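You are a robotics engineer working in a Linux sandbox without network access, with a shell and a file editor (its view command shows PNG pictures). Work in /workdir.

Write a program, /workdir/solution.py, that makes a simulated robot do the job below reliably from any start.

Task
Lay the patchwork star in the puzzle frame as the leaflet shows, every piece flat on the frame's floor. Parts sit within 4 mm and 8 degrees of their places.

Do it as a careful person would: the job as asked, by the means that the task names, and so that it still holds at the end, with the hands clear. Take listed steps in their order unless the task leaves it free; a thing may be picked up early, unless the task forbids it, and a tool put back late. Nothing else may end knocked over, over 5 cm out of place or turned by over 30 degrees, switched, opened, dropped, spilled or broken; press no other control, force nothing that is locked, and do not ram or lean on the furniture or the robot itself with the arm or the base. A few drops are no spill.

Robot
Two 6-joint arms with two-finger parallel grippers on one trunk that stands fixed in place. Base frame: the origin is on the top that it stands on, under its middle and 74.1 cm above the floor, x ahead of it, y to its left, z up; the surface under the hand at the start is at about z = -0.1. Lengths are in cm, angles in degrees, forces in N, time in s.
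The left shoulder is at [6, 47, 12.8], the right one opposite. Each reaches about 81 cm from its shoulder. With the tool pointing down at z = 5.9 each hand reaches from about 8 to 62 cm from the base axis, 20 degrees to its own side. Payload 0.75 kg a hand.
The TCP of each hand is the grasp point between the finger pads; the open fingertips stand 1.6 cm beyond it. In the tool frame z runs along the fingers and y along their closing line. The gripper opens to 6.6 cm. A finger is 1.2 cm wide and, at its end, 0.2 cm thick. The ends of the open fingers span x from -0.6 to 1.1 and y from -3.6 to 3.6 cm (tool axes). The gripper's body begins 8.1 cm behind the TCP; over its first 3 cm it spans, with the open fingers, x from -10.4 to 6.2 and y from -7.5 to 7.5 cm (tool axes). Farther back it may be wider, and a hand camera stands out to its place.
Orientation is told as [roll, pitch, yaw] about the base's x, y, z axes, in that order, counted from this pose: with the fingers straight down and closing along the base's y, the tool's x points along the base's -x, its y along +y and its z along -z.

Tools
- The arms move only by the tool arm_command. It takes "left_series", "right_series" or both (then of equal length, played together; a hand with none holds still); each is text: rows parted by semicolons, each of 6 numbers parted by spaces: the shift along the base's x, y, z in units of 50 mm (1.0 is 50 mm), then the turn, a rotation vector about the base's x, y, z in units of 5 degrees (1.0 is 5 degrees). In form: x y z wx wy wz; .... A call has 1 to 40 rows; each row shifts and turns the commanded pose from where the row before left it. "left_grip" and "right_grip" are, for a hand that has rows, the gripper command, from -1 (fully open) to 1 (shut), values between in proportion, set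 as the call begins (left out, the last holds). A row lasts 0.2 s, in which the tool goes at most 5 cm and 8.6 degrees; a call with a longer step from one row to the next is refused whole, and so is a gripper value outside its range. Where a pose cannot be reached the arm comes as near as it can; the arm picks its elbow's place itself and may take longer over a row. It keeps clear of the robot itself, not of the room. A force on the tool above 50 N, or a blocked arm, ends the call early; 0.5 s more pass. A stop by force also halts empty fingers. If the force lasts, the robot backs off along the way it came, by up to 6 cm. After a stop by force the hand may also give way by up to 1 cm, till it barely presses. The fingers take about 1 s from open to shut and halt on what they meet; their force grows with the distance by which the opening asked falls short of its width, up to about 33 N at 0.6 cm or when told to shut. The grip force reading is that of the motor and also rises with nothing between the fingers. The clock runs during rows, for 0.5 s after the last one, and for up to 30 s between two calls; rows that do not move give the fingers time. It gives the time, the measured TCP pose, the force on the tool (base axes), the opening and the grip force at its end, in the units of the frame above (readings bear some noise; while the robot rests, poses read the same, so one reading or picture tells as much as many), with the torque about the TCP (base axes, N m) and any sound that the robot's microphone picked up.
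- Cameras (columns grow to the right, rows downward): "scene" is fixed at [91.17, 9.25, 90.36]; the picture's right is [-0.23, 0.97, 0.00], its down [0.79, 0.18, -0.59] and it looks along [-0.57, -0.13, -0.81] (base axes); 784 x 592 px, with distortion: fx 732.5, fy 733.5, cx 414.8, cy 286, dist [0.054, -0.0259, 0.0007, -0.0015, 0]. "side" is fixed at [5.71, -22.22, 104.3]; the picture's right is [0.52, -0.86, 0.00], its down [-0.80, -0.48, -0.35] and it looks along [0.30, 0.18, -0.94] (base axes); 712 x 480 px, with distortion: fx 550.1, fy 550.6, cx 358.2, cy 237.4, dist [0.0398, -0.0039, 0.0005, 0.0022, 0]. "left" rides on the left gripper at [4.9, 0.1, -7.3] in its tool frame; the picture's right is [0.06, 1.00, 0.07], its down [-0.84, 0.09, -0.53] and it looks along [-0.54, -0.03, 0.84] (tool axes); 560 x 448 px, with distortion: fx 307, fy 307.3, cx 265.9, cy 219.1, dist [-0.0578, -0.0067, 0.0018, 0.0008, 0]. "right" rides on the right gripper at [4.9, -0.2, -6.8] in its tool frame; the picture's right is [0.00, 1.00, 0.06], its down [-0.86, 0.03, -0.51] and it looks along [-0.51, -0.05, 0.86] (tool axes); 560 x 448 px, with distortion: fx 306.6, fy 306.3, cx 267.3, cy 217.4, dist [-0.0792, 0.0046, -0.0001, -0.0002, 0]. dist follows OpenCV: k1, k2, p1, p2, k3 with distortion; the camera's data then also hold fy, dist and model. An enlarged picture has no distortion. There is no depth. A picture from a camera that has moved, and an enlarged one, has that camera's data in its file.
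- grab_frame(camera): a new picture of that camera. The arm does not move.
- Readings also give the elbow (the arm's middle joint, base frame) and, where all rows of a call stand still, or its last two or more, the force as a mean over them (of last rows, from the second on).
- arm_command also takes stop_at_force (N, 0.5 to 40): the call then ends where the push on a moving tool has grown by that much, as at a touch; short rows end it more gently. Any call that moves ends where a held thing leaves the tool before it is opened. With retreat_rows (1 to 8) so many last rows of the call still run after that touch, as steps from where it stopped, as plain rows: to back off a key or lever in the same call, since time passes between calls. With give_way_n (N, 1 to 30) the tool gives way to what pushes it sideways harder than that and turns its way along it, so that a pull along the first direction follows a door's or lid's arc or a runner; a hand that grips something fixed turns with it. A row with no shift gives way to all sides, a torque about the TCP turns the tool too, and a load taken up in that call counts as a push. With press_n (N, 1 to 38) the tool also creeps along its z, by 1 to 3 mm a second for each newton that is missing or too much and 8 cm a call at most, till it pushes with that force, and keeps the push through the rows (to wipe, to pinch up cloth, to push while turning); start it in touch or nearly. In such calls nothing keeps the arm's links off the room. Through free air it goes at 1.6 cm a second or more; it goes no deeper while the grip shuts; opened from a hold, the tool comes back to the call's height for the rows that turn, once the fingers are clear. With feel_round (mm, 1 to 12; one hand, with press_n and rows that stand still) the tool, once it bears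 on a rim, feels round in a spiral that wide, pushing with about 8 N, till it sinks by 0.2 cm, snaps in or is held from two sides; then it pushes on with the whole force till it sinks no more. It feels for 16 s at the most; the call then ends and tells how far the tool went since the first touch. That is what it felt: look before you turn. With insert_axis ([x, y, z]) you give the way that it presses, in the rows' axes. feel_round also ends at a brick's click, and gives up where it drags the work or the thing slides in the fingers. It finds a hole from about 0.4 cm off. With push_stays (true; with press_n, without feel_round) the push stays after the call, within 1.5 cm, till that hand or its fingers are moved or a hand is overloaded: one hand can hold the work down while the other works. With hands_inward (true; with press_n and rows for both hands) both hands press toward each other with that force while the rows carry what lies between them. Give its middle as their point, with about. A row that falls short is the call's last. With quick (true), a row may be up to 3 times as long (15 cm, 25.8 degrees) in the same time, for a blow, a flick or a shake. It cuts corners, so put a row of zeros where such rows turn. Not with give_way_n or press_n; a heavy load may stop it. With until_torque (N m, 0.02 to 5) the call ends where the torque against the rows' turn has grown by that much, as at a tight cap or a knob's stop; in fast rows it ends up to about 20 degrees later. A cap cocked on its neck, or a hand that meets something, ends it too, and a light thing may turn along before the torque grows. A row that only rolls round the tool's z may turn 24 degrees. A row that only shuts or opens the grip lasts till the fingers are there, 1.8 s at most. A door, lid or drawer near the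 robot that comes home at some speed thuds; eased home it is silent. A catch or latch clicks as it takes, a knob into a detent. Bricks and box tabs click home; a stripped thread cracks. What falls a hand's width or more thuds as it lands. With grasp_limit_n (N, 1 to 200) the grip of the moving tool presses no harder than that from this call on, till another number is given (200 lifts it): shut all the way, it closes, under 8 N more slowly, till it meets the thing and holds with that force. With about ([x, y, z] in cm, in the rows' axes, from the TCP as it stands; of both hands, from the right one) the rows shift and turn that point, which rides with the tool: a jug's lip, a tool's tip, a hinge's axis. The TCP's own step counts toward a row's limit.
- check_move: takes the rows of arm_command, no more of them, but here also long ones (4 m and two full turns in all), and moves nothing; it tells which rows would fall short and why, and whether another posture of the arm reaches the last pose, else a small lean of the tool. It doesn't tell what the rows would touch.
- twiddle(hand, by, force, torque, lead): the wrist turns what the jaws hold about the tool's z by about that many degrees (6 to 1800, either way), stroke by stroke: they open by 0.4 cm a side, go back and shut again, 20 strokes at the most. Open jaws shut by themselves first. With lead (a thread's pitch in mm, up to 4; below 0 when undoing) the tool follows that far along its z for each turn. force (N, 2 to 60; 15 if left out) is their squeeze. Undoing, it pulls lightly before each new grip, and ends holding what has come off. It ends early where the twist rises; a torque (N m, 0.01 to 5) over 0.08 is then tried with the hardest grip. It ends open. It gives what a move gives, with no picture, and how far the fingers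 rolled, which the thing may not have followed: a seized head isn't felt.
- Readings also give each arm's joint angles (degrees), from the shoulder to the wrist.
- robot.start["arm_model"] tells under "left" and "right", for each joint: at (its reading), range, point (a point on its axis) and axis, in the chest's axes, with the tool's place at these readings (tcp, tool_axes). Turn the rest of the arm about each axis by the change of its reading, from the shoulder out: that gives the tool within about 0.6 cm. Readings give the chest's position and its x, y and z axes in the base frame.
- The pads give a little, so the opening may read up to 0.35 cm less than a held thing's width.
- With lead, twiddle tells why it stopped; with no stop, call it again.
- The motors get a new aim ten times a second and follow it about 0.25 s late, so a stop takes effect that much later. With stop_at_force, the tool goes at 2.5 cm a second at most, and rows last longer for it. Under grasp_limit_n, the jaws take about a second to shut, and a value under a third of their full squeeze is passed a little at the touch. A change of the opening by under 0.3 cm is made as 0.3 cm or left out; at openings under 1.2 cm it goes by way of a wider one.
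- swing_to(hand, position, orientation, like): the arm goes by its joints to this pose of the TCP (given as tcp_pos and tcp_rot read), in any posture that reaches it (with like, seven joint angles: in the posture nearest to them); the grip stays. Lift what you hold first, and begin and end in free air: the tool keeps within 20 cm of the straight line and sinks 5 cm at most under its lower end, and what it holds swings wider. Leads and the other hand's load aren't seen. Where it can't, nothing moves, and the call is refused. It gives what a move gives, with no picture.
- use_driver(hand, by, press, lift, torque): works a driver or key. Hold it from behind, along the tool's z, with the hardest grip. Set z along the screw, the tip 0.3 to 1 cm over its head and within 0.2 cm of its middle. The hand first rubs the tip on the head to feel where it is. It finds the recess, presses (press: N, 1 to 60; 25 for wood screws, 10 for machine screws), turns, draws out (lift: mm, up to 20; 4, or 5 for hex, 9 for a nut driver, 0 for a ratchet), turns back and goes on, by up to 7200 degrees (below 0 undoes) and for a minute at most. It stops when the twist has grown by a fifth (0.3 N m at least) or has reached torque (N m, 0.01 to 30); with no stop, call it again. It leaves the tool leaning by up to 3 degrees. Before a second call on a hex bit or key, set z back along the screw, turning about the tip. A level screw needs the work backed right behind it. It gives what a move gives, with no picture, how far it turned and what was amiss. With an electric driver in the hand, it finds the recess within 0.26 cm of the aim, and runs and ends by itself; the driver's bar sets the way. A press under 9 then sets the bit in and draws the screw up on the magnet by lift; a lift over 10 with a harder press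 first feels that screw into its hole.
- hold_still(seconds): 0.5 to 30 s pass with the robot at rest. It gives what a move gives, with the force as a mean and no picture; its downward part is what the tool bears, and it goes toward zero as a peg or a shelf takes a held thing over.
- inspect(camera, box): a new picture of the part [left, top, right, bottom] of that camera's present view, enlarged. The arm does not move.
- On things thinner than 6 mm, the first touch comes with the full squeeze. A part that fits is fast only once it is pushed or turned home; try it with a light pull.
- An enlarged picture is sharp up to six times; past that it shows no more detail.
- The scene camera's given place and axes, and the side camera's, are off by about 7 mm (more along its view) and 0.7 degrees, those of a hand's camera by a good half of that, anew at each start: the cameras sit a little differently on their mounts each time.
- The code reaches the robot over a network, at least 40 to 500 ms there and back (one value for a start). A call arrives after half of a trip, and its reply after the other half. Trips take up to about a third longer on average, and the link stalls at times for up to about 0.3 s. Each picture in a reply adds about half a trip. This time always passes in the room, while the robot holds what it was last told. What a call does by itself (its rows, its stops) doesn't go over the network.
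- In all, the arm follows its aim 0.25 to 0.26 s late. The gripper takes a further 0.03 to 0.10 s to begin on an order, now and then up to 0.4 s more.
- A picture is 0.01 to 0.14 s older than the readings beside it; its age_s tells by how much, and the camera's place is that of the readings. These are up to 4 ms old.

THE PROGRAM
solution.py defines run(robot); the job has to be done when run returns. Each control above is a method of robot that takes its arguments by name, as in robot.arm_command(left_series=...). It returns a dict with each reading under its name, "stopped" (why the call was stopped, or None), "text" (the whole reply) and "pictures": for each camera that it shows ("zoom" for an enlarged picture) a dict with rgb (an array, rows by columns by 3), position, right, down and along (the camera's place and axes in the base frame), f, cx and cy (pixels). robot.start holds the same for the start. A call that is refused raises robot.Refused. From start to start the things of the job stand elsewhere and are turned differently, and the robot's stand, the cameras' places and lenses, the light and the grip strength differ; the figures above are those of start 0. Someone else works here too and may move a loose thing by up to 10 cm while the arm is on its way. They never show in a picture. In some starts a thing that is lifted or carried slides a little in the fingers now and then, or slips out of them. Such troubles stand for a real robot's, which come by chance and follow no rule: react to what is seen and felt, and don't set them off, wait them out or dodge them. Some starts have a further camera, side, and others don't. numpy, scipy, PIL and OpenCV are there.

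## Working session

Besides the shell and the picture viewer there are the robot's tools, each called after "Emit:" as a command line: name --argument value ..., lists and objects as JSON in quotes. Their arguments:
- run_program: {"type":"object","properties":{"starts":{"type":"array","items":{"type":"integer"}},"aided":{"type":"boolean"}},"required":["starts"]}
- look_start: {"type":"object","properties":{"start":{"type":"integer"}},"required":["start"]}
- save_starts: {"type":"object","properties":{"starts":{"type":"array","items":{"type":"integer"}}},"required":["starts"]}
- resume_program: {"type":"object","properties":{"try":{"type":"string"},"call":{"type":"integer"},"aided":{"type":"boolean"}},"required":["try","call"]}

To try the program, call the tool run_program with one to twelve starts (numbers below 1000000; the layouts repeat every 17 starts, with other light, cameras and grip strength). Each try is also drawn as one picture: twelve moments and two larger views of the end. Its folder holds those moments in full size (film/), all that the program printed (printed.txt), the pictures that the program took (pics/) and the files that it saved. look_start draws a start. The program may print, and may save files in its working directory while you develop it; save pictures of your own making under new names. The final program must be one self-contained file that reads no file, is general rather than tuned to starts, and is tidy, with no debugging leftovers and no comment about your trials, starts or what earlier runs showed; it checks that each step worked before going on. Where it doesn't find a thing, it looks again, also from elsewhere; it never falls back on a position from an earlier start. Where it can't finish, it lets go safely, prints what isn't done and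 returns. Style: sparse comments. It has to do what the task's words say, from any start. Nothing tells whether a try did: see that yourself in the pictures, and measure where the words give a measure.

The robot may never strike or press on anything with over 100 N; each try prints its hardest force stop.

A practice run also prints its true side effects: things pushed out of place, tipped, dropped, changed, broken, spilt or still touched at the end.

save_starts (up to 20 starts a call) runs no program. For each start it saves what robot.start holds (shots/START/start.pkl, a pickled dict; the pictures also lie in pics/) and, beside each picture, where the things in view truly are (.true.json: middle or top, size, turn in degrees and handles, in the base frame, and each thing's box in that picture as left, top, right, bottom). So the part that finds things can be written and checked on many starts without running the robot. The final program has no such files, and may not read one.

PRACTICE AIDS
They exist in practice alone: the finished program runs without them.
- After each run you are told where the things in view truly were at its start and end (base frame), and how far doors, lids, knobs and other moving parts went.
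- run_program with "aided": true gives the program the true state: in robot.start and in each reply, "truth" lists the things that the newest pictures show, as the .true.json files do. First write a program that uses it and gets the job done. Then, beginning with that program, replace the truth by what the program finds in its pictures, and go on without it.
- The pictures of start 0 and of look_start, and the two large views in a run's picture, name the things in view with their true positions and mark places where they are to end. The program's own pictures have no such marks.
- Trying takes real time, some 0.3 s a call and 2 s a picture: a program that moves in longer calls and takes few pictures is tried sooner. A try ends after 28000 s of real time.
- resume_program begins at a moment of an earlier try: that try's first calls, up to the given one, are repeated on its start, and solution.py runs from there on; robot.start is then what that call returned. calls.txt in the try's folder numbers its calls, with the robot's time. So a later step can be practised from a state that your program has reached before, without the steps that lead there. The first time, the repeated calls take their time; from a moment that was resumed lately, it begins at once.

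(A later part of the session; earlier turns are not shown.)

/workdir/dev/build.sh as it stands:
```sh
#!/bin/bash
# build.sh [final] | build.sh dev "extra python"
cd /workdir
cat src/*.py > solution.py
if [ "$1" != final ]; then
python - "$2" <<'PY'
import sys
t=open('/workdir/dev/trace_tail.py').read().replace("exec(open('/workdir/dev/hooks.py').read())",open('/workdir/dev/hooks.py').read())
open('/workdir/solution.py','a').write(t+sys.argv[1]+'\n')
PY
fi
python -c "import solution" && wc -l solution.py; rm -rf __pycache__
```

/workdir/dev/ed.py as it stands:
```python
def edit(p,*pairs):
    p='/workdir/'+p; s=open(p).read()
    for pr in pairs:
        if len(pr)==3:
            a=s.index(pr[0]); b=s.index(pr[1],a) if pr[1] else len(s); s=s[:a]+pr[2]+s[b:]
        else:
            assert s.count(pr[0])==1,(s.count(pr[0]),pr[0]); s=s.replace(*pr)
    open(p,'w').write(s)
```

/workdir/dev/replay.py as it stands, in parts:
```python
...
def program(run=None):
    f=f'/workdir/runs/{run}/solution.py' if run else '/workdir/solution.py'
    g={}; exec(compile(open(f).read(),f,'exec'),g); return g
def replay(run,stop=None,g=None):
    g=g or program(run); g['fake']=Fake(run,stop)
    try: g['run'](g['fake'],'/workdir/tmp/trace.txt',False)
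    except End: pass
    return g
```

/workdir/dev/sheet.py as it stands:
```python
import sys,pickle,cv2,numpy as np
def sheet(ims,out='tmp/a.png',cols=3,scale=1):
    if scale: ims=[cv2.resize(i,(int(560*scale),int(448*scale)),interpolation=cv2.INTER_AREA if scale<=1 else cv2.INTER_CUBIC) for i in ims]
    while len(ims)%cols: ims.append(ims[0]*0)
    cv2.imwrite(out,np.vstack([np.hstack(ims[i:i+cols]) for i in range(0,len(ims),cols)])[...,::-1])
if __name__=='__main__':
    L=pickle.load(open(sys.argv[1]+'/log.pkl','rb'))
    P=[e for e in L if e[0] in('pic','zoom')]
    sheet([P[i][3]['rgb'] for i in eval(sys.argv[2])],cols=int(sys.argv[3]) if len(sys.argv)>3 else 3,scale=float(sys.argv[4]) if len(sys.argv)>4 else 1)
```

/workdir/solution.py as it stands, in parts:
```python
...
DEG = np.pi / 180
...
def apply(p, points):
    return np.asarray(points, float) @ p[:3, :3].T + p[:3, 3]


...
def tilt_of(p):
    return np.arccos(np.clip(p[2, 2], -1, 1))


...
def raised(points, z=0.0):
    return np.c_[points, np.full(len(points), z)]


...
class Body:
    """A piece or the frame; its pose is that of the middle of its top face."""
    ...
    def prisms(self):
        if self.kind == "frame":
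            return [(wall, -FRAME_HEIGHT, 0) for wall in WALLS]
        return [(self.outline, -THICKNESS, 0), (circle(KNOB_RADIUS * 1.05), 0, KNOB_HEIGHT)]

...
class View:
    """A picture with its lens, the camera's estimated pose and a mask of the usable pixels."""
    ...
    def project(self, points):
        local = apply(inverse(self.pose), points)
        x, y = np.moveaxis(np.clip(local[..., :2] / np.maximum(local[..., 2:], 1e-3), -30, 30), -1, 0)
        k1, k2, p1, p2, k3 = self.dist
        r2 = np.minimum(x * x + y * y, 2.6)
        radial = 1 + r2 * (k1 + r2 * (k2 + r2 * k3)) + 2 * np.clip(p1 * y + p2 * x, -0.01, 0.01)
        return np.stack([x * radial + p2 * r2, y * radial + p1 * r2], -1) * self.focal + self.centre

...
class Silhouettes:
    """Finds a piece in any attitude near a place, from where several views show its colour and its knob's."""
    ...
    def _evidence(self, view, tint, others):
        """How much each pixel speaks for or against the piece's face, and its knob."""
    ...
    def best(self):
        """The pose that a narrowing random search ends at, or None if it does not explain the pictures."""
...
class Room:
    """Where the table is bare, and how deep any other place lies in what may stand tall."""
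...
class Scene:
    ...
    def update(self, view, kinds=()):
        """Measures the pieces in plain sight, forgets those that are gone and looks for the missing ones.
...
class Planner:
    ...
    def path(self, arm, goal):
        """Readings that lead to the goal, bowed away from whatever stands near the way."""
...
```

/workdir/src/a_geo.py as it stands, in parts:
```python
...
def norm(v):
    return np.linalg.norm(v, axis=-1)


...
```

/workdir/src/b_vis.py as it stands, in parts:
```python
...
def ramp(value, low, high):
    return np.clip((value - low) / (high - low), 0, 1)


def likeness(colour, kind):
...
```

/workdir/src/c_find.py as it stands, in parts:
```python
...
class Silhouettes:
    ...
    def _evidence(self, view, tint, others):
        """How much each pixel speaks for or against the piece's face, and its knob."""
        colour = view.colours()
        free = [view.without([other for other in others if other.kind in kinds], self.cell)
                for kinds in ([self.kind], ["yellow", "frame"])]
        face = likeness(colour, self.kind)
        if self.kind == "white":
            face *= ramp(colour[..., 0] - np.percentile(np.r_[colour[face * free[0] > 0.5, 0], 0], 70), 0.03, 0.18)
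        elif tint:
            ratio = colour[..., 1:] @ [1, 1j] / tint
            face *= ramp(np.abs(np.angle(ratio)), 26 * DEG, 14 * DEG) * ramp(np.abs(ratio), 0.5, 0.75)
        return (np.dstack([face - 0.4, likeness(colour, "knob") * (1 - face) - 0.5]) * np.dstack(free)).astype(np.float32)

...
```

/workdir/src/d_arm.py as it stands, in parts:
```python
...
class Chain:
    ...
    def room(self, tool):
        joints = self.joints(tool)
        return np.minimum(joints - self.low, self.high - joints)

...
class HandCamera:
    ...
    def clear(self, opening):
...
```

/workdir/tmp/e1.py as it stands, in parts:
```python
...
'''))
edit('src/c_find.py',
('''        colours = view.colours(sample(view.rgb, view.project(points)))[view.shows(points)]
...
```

```bash
cd /workdir && cp -r src src_v4 && cat dev/loc2.py && cat dev/hooks.py && cat dev/pics.py && grep -n "locate" runs/020_start20/trace.txt runs/020_start25/trace.txt | cut -c1-200 | head -40
```

```text
from loc0 import *
from locnew import draw
import time
ims=[]
for f in sorted(glob.glob('/workdir/tmp/take_018*.pkl')):
    C,Q=pickle.load(open(f,'rb'))
    for i,q in enumerate(Q):
        if len(q['views'])<2 or i and q['kind']==Q[i-1]['kind'] and len(Q[i-1]['views'])==5: continue
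        V=[view(q['run'],c) for c in q['views'][:4]]
        for kind in COUNTS:
            O=[Body(*o) for o in q['views'][0]['others']]; cell=q['views'][0]['cell']
            T=[c['chain'][0] for c in C if c['kind']==kind and c['chain'][0]]
            T=[tint_of(view(q['run'],t),Body(kind,t['guess']),cell) for t in T[:3]]
            if not T and kind!='white': continue
            if kind==q['kind'] and sum(o.kind==kind for o in O)==COUNTS[kind]: O.remove([o for o in O if o.kind==kind][-1])
            s=Silhouettes(V,kind,np.mean(T,0)@[1,1j] if T else 0,O,cell,np.r_[q['place'][:2],O[0].pose[2,3]-FRAME_HEIGHT*cell],Room()); P=s.best()
            if P is None: print(kind==q["kind"],end=" "); continue
            print('+' if kind==q['kind'] else '    -',q['run'][4:],q['call'],kind,len(V),P[:3,3],'tilt %.0f q %.2f %.2f %.0f'%(tilt_of(P)/DEG,*s.quality))
def _d(s): return np.r_[s[:3]*10,s[3:]/DEG].round(1)
_hook(Job,'__init__',after=lambda s,*a:_G.update(job=s))
_hook(Trouble,'__init__',before=lambda s,*a:_log('TROUBLE',*a))
_fit=fit
def fit(view,*a,**k):
    r=_fit(view,*a,**k); _G['fit']=(view,r[0]); _G['sups']=_G.get('sups',[])[-2:]+[next(iter(r[0].values())).support()]; return r
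def _ed():
    e=_G['fit'][1]; g=np.concatenate([x.good for x in e.values()]); f=next(iter(e.values()))
    return 'sup %.2f n%d sides %d all %.2f n%d'%(f.support(),f.count,f.sides_found(),g.mean() if len(g) else 0,len(g))
_hook(Scene,'sight_frame',before=lambda s,arm,*a,**k:inverse(s.frame.pose)@arm.pose if s.frame else None,
      after=lambda s,m,r,arm,view,guess=None,shift=0:_log('  frame',arm.side[0],'guess' if guess is not None else 'SURPRISE' if shift else '',r,_ed(),*((_d(step_between(m,inverse(s.frame.pose)@arm.pose)) if m is not None else '','cell %.3f'%s.cell,_pp(s.frame.pose)) if r else ())))
def _prep(s,*a):
    for arm in s.arms: _log(arm.side,'seat',arm.camera.seat[:3,3]-arm.camera.told_seat[:3,3],arm.camera.grey,arm.errors[:6]/DEG)
    r=_G['rec']; r.truth=r.start.get('truth')
    _log('cell',s.scene.cell,r.truth and r.truth[0]['size'][0]/2/FRAME_OUTER,_vs(s.scene.frame),'first',s.slots[8].kind,'pieces',len(s.scene.pieces))
    for p in s.scene.pieces: _log('   ',p.kind,_pp(p.pose),_vs(p))
_hook(Job,'prepare',after=_prep)
def _take(s,p):
    g=p.grip[:3,:3]@TOOL_DOWN
    _log('TAKE',p.piece.kind,p.arm.side,_pp(p.piece.pose),'->',_pp(p.place),'slot',s.slots.index(p.slot) if p.slot else None,'cost %.2f yaw %.0f lean %.0f'%(p.cost,yaw_of(g)/DEG,np.arcsin(g[2,0])/DEG),_vs(p.piece))
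def _knob(s): return 'knob %s axis %s'%(((apply(s.held.pose,UP*GRIP_HEIGHT*s.scene.cell)-PAD)*10).round(1),(s.held.pose[:2,2]/DEG).round(1))
_hook(Job,'take',before=_take,after=lambda s,m,r,p:_log('  held',p.arm.opening,_knob(s)))
_hook(Job,'sight_piece',before=lambda s,arm,p,*a:p.pose,after=lambda s,m,r,arm,p,*a:_log('  piece',_ed(),_d(step_between(m,p.pose))))
_hook(Job,'sight_held',before=lambda s,*a:s.held.pose,after=lambda s,m,r,*a:_log('  inhand','all %.2f'%max(_G['sups']),_d(step_between(m,s.held.pose)),_knob(s)))
_hook(Arm,'settle',before=lambda s,*a:len(_G['rec'].calls),after=lambda s,m,r,goal,*a:_log('    settle',r,len(_G['rec'].calls)-m,_d(step_between(s.pose,goal)),_G['rec'].last[s.side+'_wrist_force']))
def _rel(s,m,r,*a):
    sc=s.scene; P=[p for p in sc.pieces if p.kind==m[0]]
    if not P: return _log('LAID lost')
    p=min(P,key=lambda p:norm(p.pose[:3,3]-m[1][:3,3])); sl=min([x for x in s.slots if x.kind==p.kind],key=lambda x:sc.offset(p,x)[0])
    _log('LAID',p.kind,'moved',_d(step_between(m[1],p.pose)),'off',sc.offset(p,sl)*[10,10,1/DEG,1/DEG],'from aim %.1f'%(sc.offset(p,sl,sl.outward)[0]*10),'clear %.1f'%(sc.clearance(p)*10),'open',sum(not sc.occupant(x) for x in s.slots),'known',len(sc.pieces),_vs(p),'frame',_vs(sc.frame))
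_hook(Job,'release',before=lambda s,arm,*a:(s.held.kind,arm.pose@s.held.pose),after=_rel)

_hook(Job,'recover',before=lambda s,n:_log('RECOVER',n,s.held and s.held.kind))
_hook(Job,'search',before=lambda s,k:_log('SEARCH',k,s.scene.lost_at.get(k)))
def _hole(s): return 10*min([gap_between(Body(s.held.kind,s.scene.entry(s.plan.slot)).footprint(s.scene.cell),p.footprint(s.scene.cell)) for p in s.scene.pieces])
_hook(Job,'lower',before=lambda s,arm,tight:_log('  HOLE %.1f'%_hole(s)) if tight else _log('  gap %.1f'%_hole(s)))
_hook(Arm,'settle',before=lambda s,g,t,n=0:_log('BLOCKED') if n==5 else None)
_hook(Scene,'update',before=lambda s,*a:list(s.pieces),after=lambda s,m,r,*a:[_log('  GONE' if p in m else '  NEW',p.kind,_pp(p.pose)) for p in set(m)^set(s.pieces) if _G['job'].slots])
def _insp(s,m,r):
    _log('INSPECT',r,[None if not s.scene.occupant(x) else round(float(10*s.scene.offset(s.scene.occupant(x),x)[0]),1) for x in s.slots])
_hook(Job,'inspect',after=_insp)
def _end(s,*a):
    rec=_G['rec']
    if not rec.start.get('truth'): return
    T=[_tbody(t) for t in rec.grab_frame(camera='scene')['truth'] if t['name'] in _KIND]
    sc=Scene(s.arms); sc.frame=[t for t in T if t.kind=='frame'][0]; sc.cell=[t for t in rec.truth if t['name']=='puzzle frame'][0]['size'][0]/2/FRAME_OUTER
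    O=np.array([min([sc.offset(t,x)*[10,10,0,1/DEG]+[0,0,t.tilt,0] for x in s.slots if x.kind==t.kind],key=lambda o:o[0]) for t in T if t.kind!='frame'])
    _log('TRUTH',len(O),O[:,0].round(1),'max',O.max(0)); print('truth max',O.max(0))
_hook(Job,'withdraw',after=_end)

_hook(Silhouettes,'best',after=lambda s,m,r:_log('  LOCATE',s.kind,s.centre,r is not None and _pp(r),'q %.2f %.2f %.0f'%s.quality,r is not None and _vs(Body(s.kind,r))))
_hook(Planner,'rescue',after=lambda s,m,p,piece,arms:_log('  RESCUE',p.arm.side,'knob' if p.grip[2,2]<-0.5 else 'faces','cost %.1f lean %.0f skew %.0f'%(p.cost,180-tilt_of(p.piece.pose@p.grip)/DEG,norm(step_between(piece.pose,p.piece.pose)[3:])/DEG),'->',_pp(p.place)))
_hook(Job,'pick_up',after=lambda s,m,r,p:_log('  PICKED',p.arm.opening))
"""pics.py RUN:call,call ... : the last 4 pictures up to each call"""
import sys
from replay import *
from sheet import sheet
ims=[]
for a in sys.argv[1:]:
    run,cs=a.split(':'); f=Fake(run)
    for c in cs.split(','):
        for i in [i for i in f.files if i<int(c)][-4:]:
            im=next(iter(f.reply(i)['pictures'].values()))['rgb'][:260,90:450].copy(); cv2.putText(im,run[4:]+' %d'%(i+1),(5,250),0,.5,(255,255,0),1,cv2.LINE_AA); ims.append(im)
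sheet(ims,'../tmp/a.png',cols=4,scale=0)
```

```bash
cd /workdir && cat dev/replay.py dev/trace_tail.py && grep -n "LOCATE white\|FAULT drop white\|TROUBLE" runs/020_start20/trace.txt runs/020_start25/trace.txt | cut -c10-190 | head -40
```

```text
"""replay(run, stop) re-runs a recorded try offline up to call `stop`; returns the program's globals."""
import glob,pickle,cv2,numpy as np
class End(BaseException): pass
class Fake:
    class Refused(Exception): pass
    def __init__(s,run,stop=None):
        s.dir=f'/workdir/runs/{run}'; s.start,s.calls=pickle.load(open(s.dir+'/rec.pkl','rb')); s.i=0; s.stop=stop or len(s.calls)
        files=sorted([f for f in glob.glob(s.dir+'/pics/*.png') if '/000_' not in f],key=lambda f:int(f.split('/')[-1].split('_')[0]))
        idx=[i for i,c in enumerate(s.calls) if isinstance(c[2],dict) and c[2]['pictures']]
        s.files=dict(zip(idx,files)); s.complete=len(idx)==len(files)
    def reply(s,i):
        r=dict(s.calls[i][2]); r['pictures']={c:dict(p,rgb=cv2.imdecode(p['png'],1) if 'png' in p else cv2.imread(s.files[i])[...,::-1].copy()) for c,p in r['pictures'].items()}; return r
    def __getattr__(s,name):
        def f(**kw):
            if s.i>=s.stop: raise End()
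            c=s.calls[s.i]; s.i+=1
            if c[0]!=name: print('diverged at',s.i); raise End()
            if isinstance(c[2],str): raise s.Refused(c[2])
            return s.reply(s.i-1)
        return f
def program(run=None):
    f=f'/workdir/runs/{run}/solution.py' if run else '/workdir/solution.py'
    g={}; exec(compile(open(f).read(),f,'exec'),g); return g
def replay(run,stop=None,g=None):
    g=g or program(run); g['fake']=Fake(run,stop)
    try: g['run'](g['fake'],'/workdir/tmp/trace.txt',False)
    except End: pass
    return g


# ---- development tail ----
import pickle as _pk, time as _tm, traceback as _tb, os as _os
np.set_printoptions(precision=2, suppress=True, linewidth=200)
_KIND={'puzzle frame':'frame','large square':'yellow','small square':'green','large triangle':'white','red triangle':'red','blue triangle':'blue'}
class _Rec:
    def __init__(s, robot):
        s.r=robot; s.start=robot.start; s.Refused=robot.Refused; s.calls=[]; s.t=0; s.truth=robot.start.get('truth')
    def __getattr__(s, name):
        def f(**kw):
            try: r=getattr(s.r,name)(**kw)
            except s.Refused as e:
                s.calls.append((name,kw,str(e))); raise
            q=dict(r); q['pictures']={c:{k:v for k,v in p.items() if k!='rgb'} for c,p in r.get('pictures',{}).items()}
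            s.calls.append((name,kw,q)); s.t=r.get('t',s.t)
            if name=='grab_frame': s.truth=r.get('truth')
            else: s.last=r
            return r
        return f
_G={}
def _log(*a):
    r=_G['rec']; print('[%d %.0fs]'%(len(r.calls),r.t),*a,file=_G['out'],flush=True)
def _hook(cls,name,before=None,after=None):
    f=getattr(cls,name)
    def g(s,*a,**k):
        m=before(s,*a,**k) if before else None
        r=f(s,*a,**k)
        if after: after(s,m,r,*a,**k)
        return r
    setattr(cls,name,g)
def _pp(p): return '(%.2f %.2f %.2f y%.0f t%.1f)'%(*p[:3,3],yaw_of(p)/DEG,tilt_of(p)/DEG)
def _tbody(t):
    k=_KIND[t['name']]; z0,z1=t['foot_top_z']; P=flat(*t['centre'][:2],z1 if k=='frame' else z0+(z1-z0)*THICKNESS/(THICKNESS+KNOB_HEIGHT),t['yaw']*DEG)
    if 'tri' in t['name']: P=P@pose([-t['size'][0]/6,-t['size'][0]/6,0])
    b=Body(k,P); b.tilt=t['tilt']; return b
def _vs(b):
    T=[_tbody(t) for t in _G['rec'].truth or [] if _KIND.get(t['name'])==b.kind]
    if not T: return ''
    t=min(T,key=lambda t:norm(t.pose[:3,3]-b.pose[:3,3]))
    return 'vs truth %s %.1f tilt %s'%(b.pose[:3,3]-t.pose[:3,3],wrap(yaw_of(b.pose)-yaw_of(t.pose),b.period)/DEG,t.tilt)
exec(open('/workdir/dev/hooks.py').read())
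_run=run
def run(robot, out='trace.txt', save=True):
    rec=_G['rec']=_Rec(robot); _G['out']=open(out,'w'); t0=_tm.time(); c0=_tm.process_time()
    try: _run(rec)
    except Exception as e:
        _log(_tb.format_exc()); print('CRASH',repr(e))
    finally:
        _log('real %.0f cpu %.0f pics %d'%(_tm.time()-t0,_tm.process_time()-c0,sum(c[0]=='grab_frame' for c in rec.calls)))
        if save: _pk.dump((robot.start,rec.calls),open('rec.pkl','wb'))
start20/trace.txt:40:[75 211s] TROUBLE dropped
start20/trace.txt:93:[173 428s] TROUBLE dropped
start20/trace.txt:211:[388 865s] FAULT drop white inframe (30.77 -6.76 5.78 y-105 t0.6) vs truth [ 0.29 -1.76  3.86] 12.1 tilt 13
start20/trace.txt:212:[388 865s] TROUBLE dropped
start20/trace.txt:220:[402 896s]   LOCATE white [30.37 -4.91  0.61] (30.62 -5.29 1.98 y-116 t8.8) q 0.44 0.99 140 vs truth [ 0.14 -0.29  0.06] 1.0 tilt 13
start20/trace.txt:226:[410 918s]   LOCATE white [30.62 -4.79  0.63] (30.57 -5.29 2.08 y-116 t15.3) q 0.45 1.00 144 vs truth [ 0.09 -0.29  0.16] 1.0 tilt 13
start20/trace.txt:261:[501 1087s] FAULT drop white  (31.00 -10.01 6.71 y105 t0.4) vs truth [ 1.16 -5.    5.27] -149.0 tilt 0
start20/trace.txt:262:[501 1087s] TROUBLE dropped
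start20/trace.txt:270:[515 1123s]   LOCATE white [ 26.44 -12.41   2.64] False q 0.21 0.71 77 False
start20/trace.txt:272:[590 1314s] TROUBLE a white piece is not to be found
start20/trace.txt:280:[603 1340s]   LOCATE white [ 22.94 -20.41   0.63] False q 0.57 0.64 120 False
start20/trace.txt:282:[678 1546s] TROUBLE a white piece is not to be found
start20/trace.txt:290:[691 1575s]   LOCATE white [ 26.44 -12.41   2.64] False q 0.23 0.72 75 False
start20/trace.txt:292:[765 1765s] TROUBLE a white piece is not to be found
start20/trace.txt:300:[778 1792s]   LOCATE white [ 22.94 -20.41   0.63] False q 0.58 0.64 117 False
start20/trace.txt:302:[853 1997s] TROUBLE a white piece is not to be found
start20/trace.txt:310:[866 2026s]   LOCATE white [ 26.44 -12.41   2.64] False q 0.23 0.73 76 False
start20/trace.txt:312:[940 2214s] TROUBLE a white piece is not to be found
start25/trace.txt:40:[74 188s] TROUBLE dropped
start25/trace.txt:75:[142 360s] TROUBLE the piece is not where it was
start25/trace.txt:88:[165 411s] TROUBLE dropped
start25/trace.txt:138:[267 620s] TROUBLE dropped
start25/trace.txt:240:[461 1008s] TROUBLE the frame is not where it was
start25/trace.txt:282:[551 1172s] FAULT drop white inframe (36.94 -2.19 7.35 y147 t1.1) vs truth [ 0.13 -1.84  4.99] -74.1 tilt 0
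start25/trace.txt:283:[551 1172s] TROUBLE dropped
start25/trace.txt:291:[565 1200s]   LOCATE white [32.44 -5.74  1.32] (32.62 -6.63 1.52 y-169 t92.4) q 0.43 1.12 82 vs truth [-0.51  0.1   3.29] 46.4 tilt 90
start25/trace.txt:297:[573 1223s]   LOCATE white [32.62 -6.13  3.33] False q 0.24 0.71 88 False
start25/trace.txt:359:[794 1722s] TROUBLE a white piece is not to be found
start25/trace.txt:367:[807 1746s]   LOCATE white [56.61  8.85  3.32] False q 0.07 0.50 64 False
start25/trace.txt:369:[880 1945s] TROUBLE a white piece is not to be found
start25/trace.txt:377:[893 1967s]   LOCATE white [56.61  8.85  3.31] False q 0.09 0.57 66 False
start25/trace.txt:379:[966 2164s] TROUBLE a white piece is not to be found
start25/trace.txt:387:[979 2186s]   LOCATE white [56.61  8.85  3.3 ] False q 0.10 0.58 66 False
start25/trace.txt:391:[1052 2383s] TROUBLE a white piece is not to be found
start25/trace.txt:399:[1065 2406s]   LOCATE white [56.61  8.85  3.29] False q 0.11 0.59 66 False
start25/trace.txt:401:[1138 2603s] TROUBLE a white piece is not to be found
start25/trace.txt:409:[1151 2625s]   LOCATE white [56.61  8.85  3.29] False q 0.09 0.56 68 False
start25/trace.txt:411:[1224 2823s] TROUBLE a white piece is not to be found
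```

```bash
cd /workdir/dev && cat > grab_loc.py <<'E'
import sys
from replay import *
for run in sys.argv[1:]:
    g=program(run); S=g['Silhouettes']; init=S.__init__; out=[]
    def new(s,views,kind,tint,others,cell,near,room):
        out.append(dict(run=run,call=g['fake'].i,views=[dict(v.__dict__,rgb=v.rgb.astype(np.float16),clear=v.clear.astype(bool)) for v in views],kind=kind,tint=tint,others=[(o.kind,o.pose) for o in others],cell=cell,near=near,depth=room.depth.astype(np.float16),truth=g['_G']['rec'].truth))
        init(s,views,kind,tint,others,cell,near,room)
    S.__init__=new
    replay(run,g=g); pickle.dump(out,open(f'/workdir/tmp/loc_{run}.pkl','wb')); print(run,len(out),g['fake'].i,flush=True)
E
export OMP_NUM_THREADS=1 OPENBLAS_NUM_THREADS=1
(time python grab_loc.py 020_start20 020_start21 020_start23 020_start18) > ../tmp/g1.txt 2>&1 &
(time python grab_loc.py 020_start25 020_start24 020_start22 020_start19) > ../tmp/g2.txt 2>&1 &
sleep 540; cat ../tmp/g1.txt ../tmp/g2.txt
```

```text
Not finished: a white piece is not to be found. Pieces not in place: {'white': 2, 'blue': 4, 'red': 4, 'yellow': 1}.
truth max [366.49  13.46  90.   178.  ]
020_start20 13 943
Not finished: a fallen white piece is out of reach. Pieces not in place: {'white': 4, 'red': 4, 'blue': 4, 'yellow': 1}.
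truth max [338.33  14.22 180.   179.  ]
020_start21 13 532
Not finished: a fallen green piece is out of reach. Pieces not in place: {'green': 3, 'white': 4, 'red': 4, 'blue': 4, 'yellow': 1}.
truth max [367.05  14.22   0.   179.  ]
020_start23 5 189
The star is laid.
truth max [2.33 1.15 0.   1.  ]
020_start18 44 1662

real	5m31.133s
user	5m19.593s
sys	0m7.167s
Not finished: a white piece is not to be found. Pieces not in place: {'white': 1, 'red': 4, 'blue': 4, 'yellow': 1}.
truth max [385.76  42.78  90.   154.  ]
020_start25 15 1226
Not finished: a fallen red piece is out of reach. Pieces not in place: {'red': 2, 'blue': 4, 'yellow': 1}.
truth max [411.51   9.2  180.   136.  ]
020_start24 15 760
The star is laid.
truth max [2.29 0.92 0.   1.  ]
020_start22 13 1120
The star is laid.
truth max [2.59 1.14 0.   1.  ]
020_start19 10 991

real	5m29.932s
user	5m21.402s
sys	0m4.094s
```

```bash
cd /workdir && dev/build.sh final && cd dev && cat > loc3.py <<'E'
import sys,pickle,glob
sys.path.insert(0,'/workdir'); sys.dont_write_bytecode=True
from solution import *
from sheet import sheet
np.set_printoptions(precision=2,suppress=True,linewidth=200)
def cases(pat='*'):
    for f in sorted(glob.glob(f'/workdir/tmp/loc_{pat}.pkl')):
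        yield from pickle.load(open(f,'rb'))
def make(c):
    V=[]
    for d in c['views']:
        v=View.__new__(View); v.__dict__.update(d,rgb=d['rgb'].astype(np.float32),clear=d['clear'].astype(np.float32)); V.append(v)
    r=Room(); r.depth=c['depth'].astype(float); O=[Body(*o) for o in c['others']]
    return V,O,Silhouettes(V,c['kind'],c['tint'],O,c['cell'],c['near'],r)
def crops(c,V,O,s,P,n=75):
    ims=[]
    for v in V:
        im=v.rgb.astype(np.uint8).copy(); e=s._evidence(v,c['tint'],O); ev=np.dstack([e[...,1]+.5,e[...,0]+.4,e[...,0]+.4]).clip(0,1); ev=(ev*255).astype(np.uint8)
        if P is not None:
            for poly,lo,hi in Body(c['kind'],P).prisms():
                for z in (lo,hi): cv2.polylines(ev,[v.project(apply(P,raised(poly,z)*c['cell'])).round().astype(np.int32)],True,(255,255,0),1)
        x,y=v.project(s.centre[None])[0]
        ims+= [cv2.getRectSubPix(a,(2*n,2*n),(round(x)+.5,round(y)+.5)) for a in (im,ev)]
    return ims
if __name__=='__main__':
    ims=[]
    for a in sys.argv[1:]:
        run,cs=a.split(':')
        for c in cases(run):
            if str(c['call']) in cs.split(','):
                V,O,s=make(c); P=s.best(); print(run,c['call'],c['kind'],np.array(s.quality),P is not None and (P[:3,3],tilt_of(P)/DEG)); ims+=crops(c,V,O,s,P)
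    sheet(ims,'../tmp/a.png',cols=8,scale=0)
E
rm -f ../tmp/a.png; python loc3.py 020_start20:515,603 020_start25:565,573
```

```text
1732 solution.py
020_start20 515 white [ 0.21  0.71 77.25] False
020_start20 603 white [  0.57   0.64 119.75] False
020_start25 565 white [ 0.44  1.12 80.5 ] (array([32.61, -6.61,  1.59]), np.float64(92.52234626915012))
020_start25 573 white [ 0.24  0.71 88.  ] False
```

View /workdir/tmp/a.png

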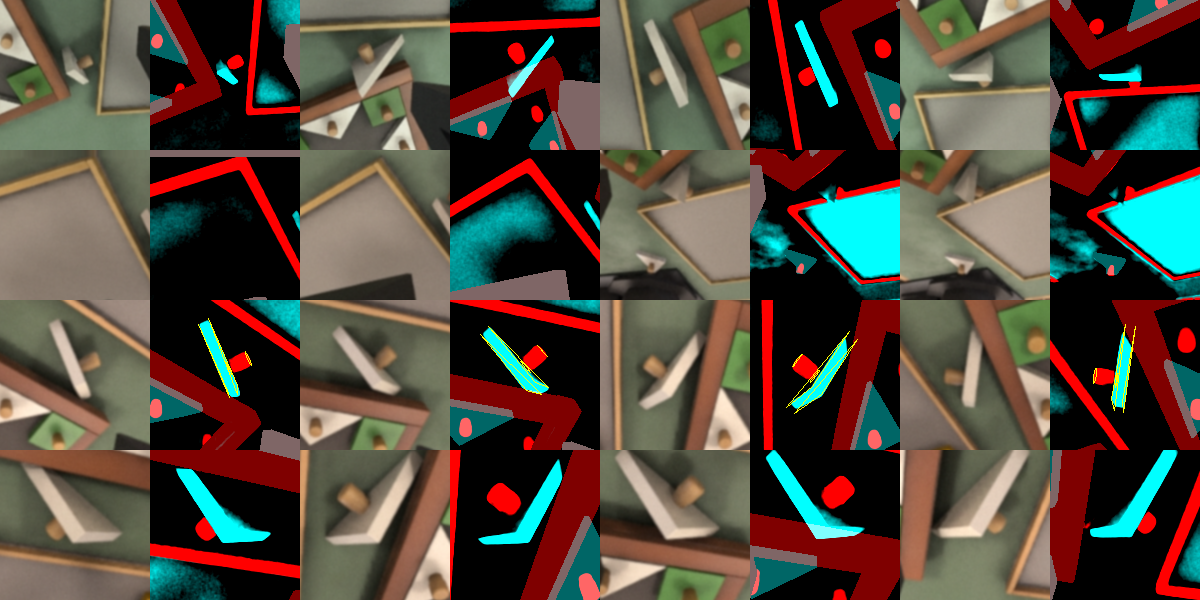

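```bash
cd /workdir/dev && cat > e_.py <<'E'
from ed import edit
edit('src/c_find.py',
('''        face = likeness(colour, self.kind)
        if self.kind == "white":
''','''        face, doubt = likeness(colour, self.kind), 0.4
        if self.kind == "white":
            doubt -= 0.25 * ramp(norm(colour[..., 1:]), 0.3, 0.2)
'''),
('np.dstack([face - 0.4,','np.dstack([face - doubt,'))
E
python e_.py && ./build.sh final && cat > loc4.py <<'E'
from loc3 import *
ims=[]
for c in cases():
    if c['kind']!='white': continue
    V,O,s=make(c); P=s.best(); T=[t for t in c['truth'] if t['name']=='large triangle']; t=min(T,key=lambda t:norm(np.array(t['centre'])-s.centre)) if T else None
    print(c['run'][4:],c['call'],np.array(s.quality),P is not None and (P[:3,3],round(tilt_of(P)/DEG)),t and (t['centre'],t['tilt']),flush=True)
    if c['call'] in (515,691,565,573) or c['run'].endswith('21') and c['call']>520: ims+=crops(c,V,O,s,P)
sheet(ims,'../tmp/a.png',cols=8,scale=0)
E
rm -f ../tmp/a.png; python loc4.py
```

```text
1733 solution.py
start18 426 [  0.75   1.01 134.5 ] (array([ 29.7 , -33.91,   1.1 ]), 1) ([29.2, -34.3, 1.2], 0)
start18 434 [  0.74   1.02 137.25] (array([ 29.71, -33.91,   0.99]), 2) ([29.2, -34.3, 1.2], 0)
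start18 502 [  0.67   1.05 133.  ] (array([43.54,  4.96,  1.7 ]), 4) ([45.3, 6.1, 2.0], 0)
start18 510 [  0.75   1.03 147.25] (array([43.5 ,  4.96,  1.74]), 2) ([45.3, 6.1, 2.0], 0)
start19 441 [  0.66   1.01 155.25] (array([24.76, -2.41,  2.47]), 5) ([23.0, -2.8, 2.7], 0)
start19 449 [  0.66   1.01 152.25] (array([24.75, -2.44,  2.15]), 2) ([23.0, -2.8, 2.7], 0)
start19 538 [  0.71   1.04 143.25] (array([ 33.04, -24.39,   1.74]), 9) ([31.3, -24.1, 2.1], 9)
start19 546 [  0.71   1.04 145.  ] (array([ 33.02, -24.35,   1.57]), 8) ([31.3, -24.1, 2.1], 9)
start20 402 [  0.66   1.01 141.5 ] (array([30.63, -5.29,  2.06]), 10) ([30.9, -6.3, 2.7], 13)
start20 410 [  0.66   1.03 146.  ] (array([30.59, -5.28,  2.02]), 15) ([30.9, -6.3, 2.7], 13)
start20 515 [ 0.41  0.82 80.5 ] (array([ 26.76, -13.03,   1.39]), 88) ([26.1, -13.8, 2.2], 90)
start20 603 [  0.79   0.6  122.  ] False ([26.1, -13.8, 2.2], 90)
start20 691 [ 0.41  0.82 79.  ] (array([ 26.69, -13.12,   1.36]), 87) ([26.1, -13.8, 2.2], 90)
start20 778 [  0.77   0.6  125.25] False ([26.1, -13.8, 2.2], 90)
start20 866 [ 0.42  0.8  78.  ] (array([ 26.74, -13.1 ,   1.31]), 87) ([26.1, -13.8, 2.2], 90)
start21 478 [  0.81   1.   146.  ] (array([ 38.36, -14.42,   1.64]), 178) ([37.3, -13.4, 1.0], 180)
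start21 491 [  0.8    1.   146.75] (array([ 38.36, -14.38,   1.63]), 179) ([37.3, -13.4, 1.0], 180)
start21 504 [  0.8    0.99 146.  ] (array([ 38.4 , -14.39,   1.62]), 178) ([37.3, -13.4, 1.0], 180)
start21 517 [  0.81   1.   146.  ] (array([ 38.36, -14.35,   1.6 ]), 177) ([37.3, -13.4, 1.0], 180)
start21 530 [  0.81   1.   146.25] (array([ 38.4 , -14.39,   1.59]), 177) ([37.3, -13.4, 1.0], 180)
start24 306 [  0.73   0.96 133.25] (array([ 24.26, -18.86,   0.97]), 6) ([22.5, -18.8, 1.6], 8)
start24 314 [  0.71   0.95 136.25] (array([ 24.24, -18.87,   1.12]), 8) ([22.5, -18.8, 1.6], 8)
start24 407 [ 0.62  1.06 90.  ] (array([30.38,  0.95,  2.94]), 92) ([30.6, 0.9, 1.5], 90)
start24 418 [ 0.52  1.11 94.25] (array([30.41,  0.91,  2.88]), 92) ([30.6, 0.9, 1.5], 90)
start24 449 [  0.62   1.04 126.75] (array([46.11, 12.91,  0.44]), 0) ([47.0, 13.6, 0.7], 0)
start24 457 [  0.6    1.04 125.25] (array([46.13, 12.9 ,  0.5 ]), 3) ([47.0, 13.6, 0.7], 0)
start25 565 [ 0.6   1.09 85.25] (array([32.58, -6.64,  1.26]), 87) ([31.6, -7.0, -0.1], 90)
start25 573 [ 0.45  0.83 89.5 ] (array([32.52, -6.55,  1.55]), 91) ([31.6, -7.0, -0.1], 90)
start25 807 [  0.18   0.71 132.75] False ([38.2, 17.4, 2.9], 0)
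start25 893 [  0.18   0.72 152.75] False ([38.2, 17.4, 2.9], 0)
start25 979 [  0.19   0.72 154.  ] False ([38.2, 17.4, 2.9], 0)
start25 1065 [  0.2    0.72 144.75] False ([38.2, 17.4, 2.9], 0)
start25 1151 [  0.18   0.72 151.  ] False ([38.2, 17.4, 2.9], 0)
```

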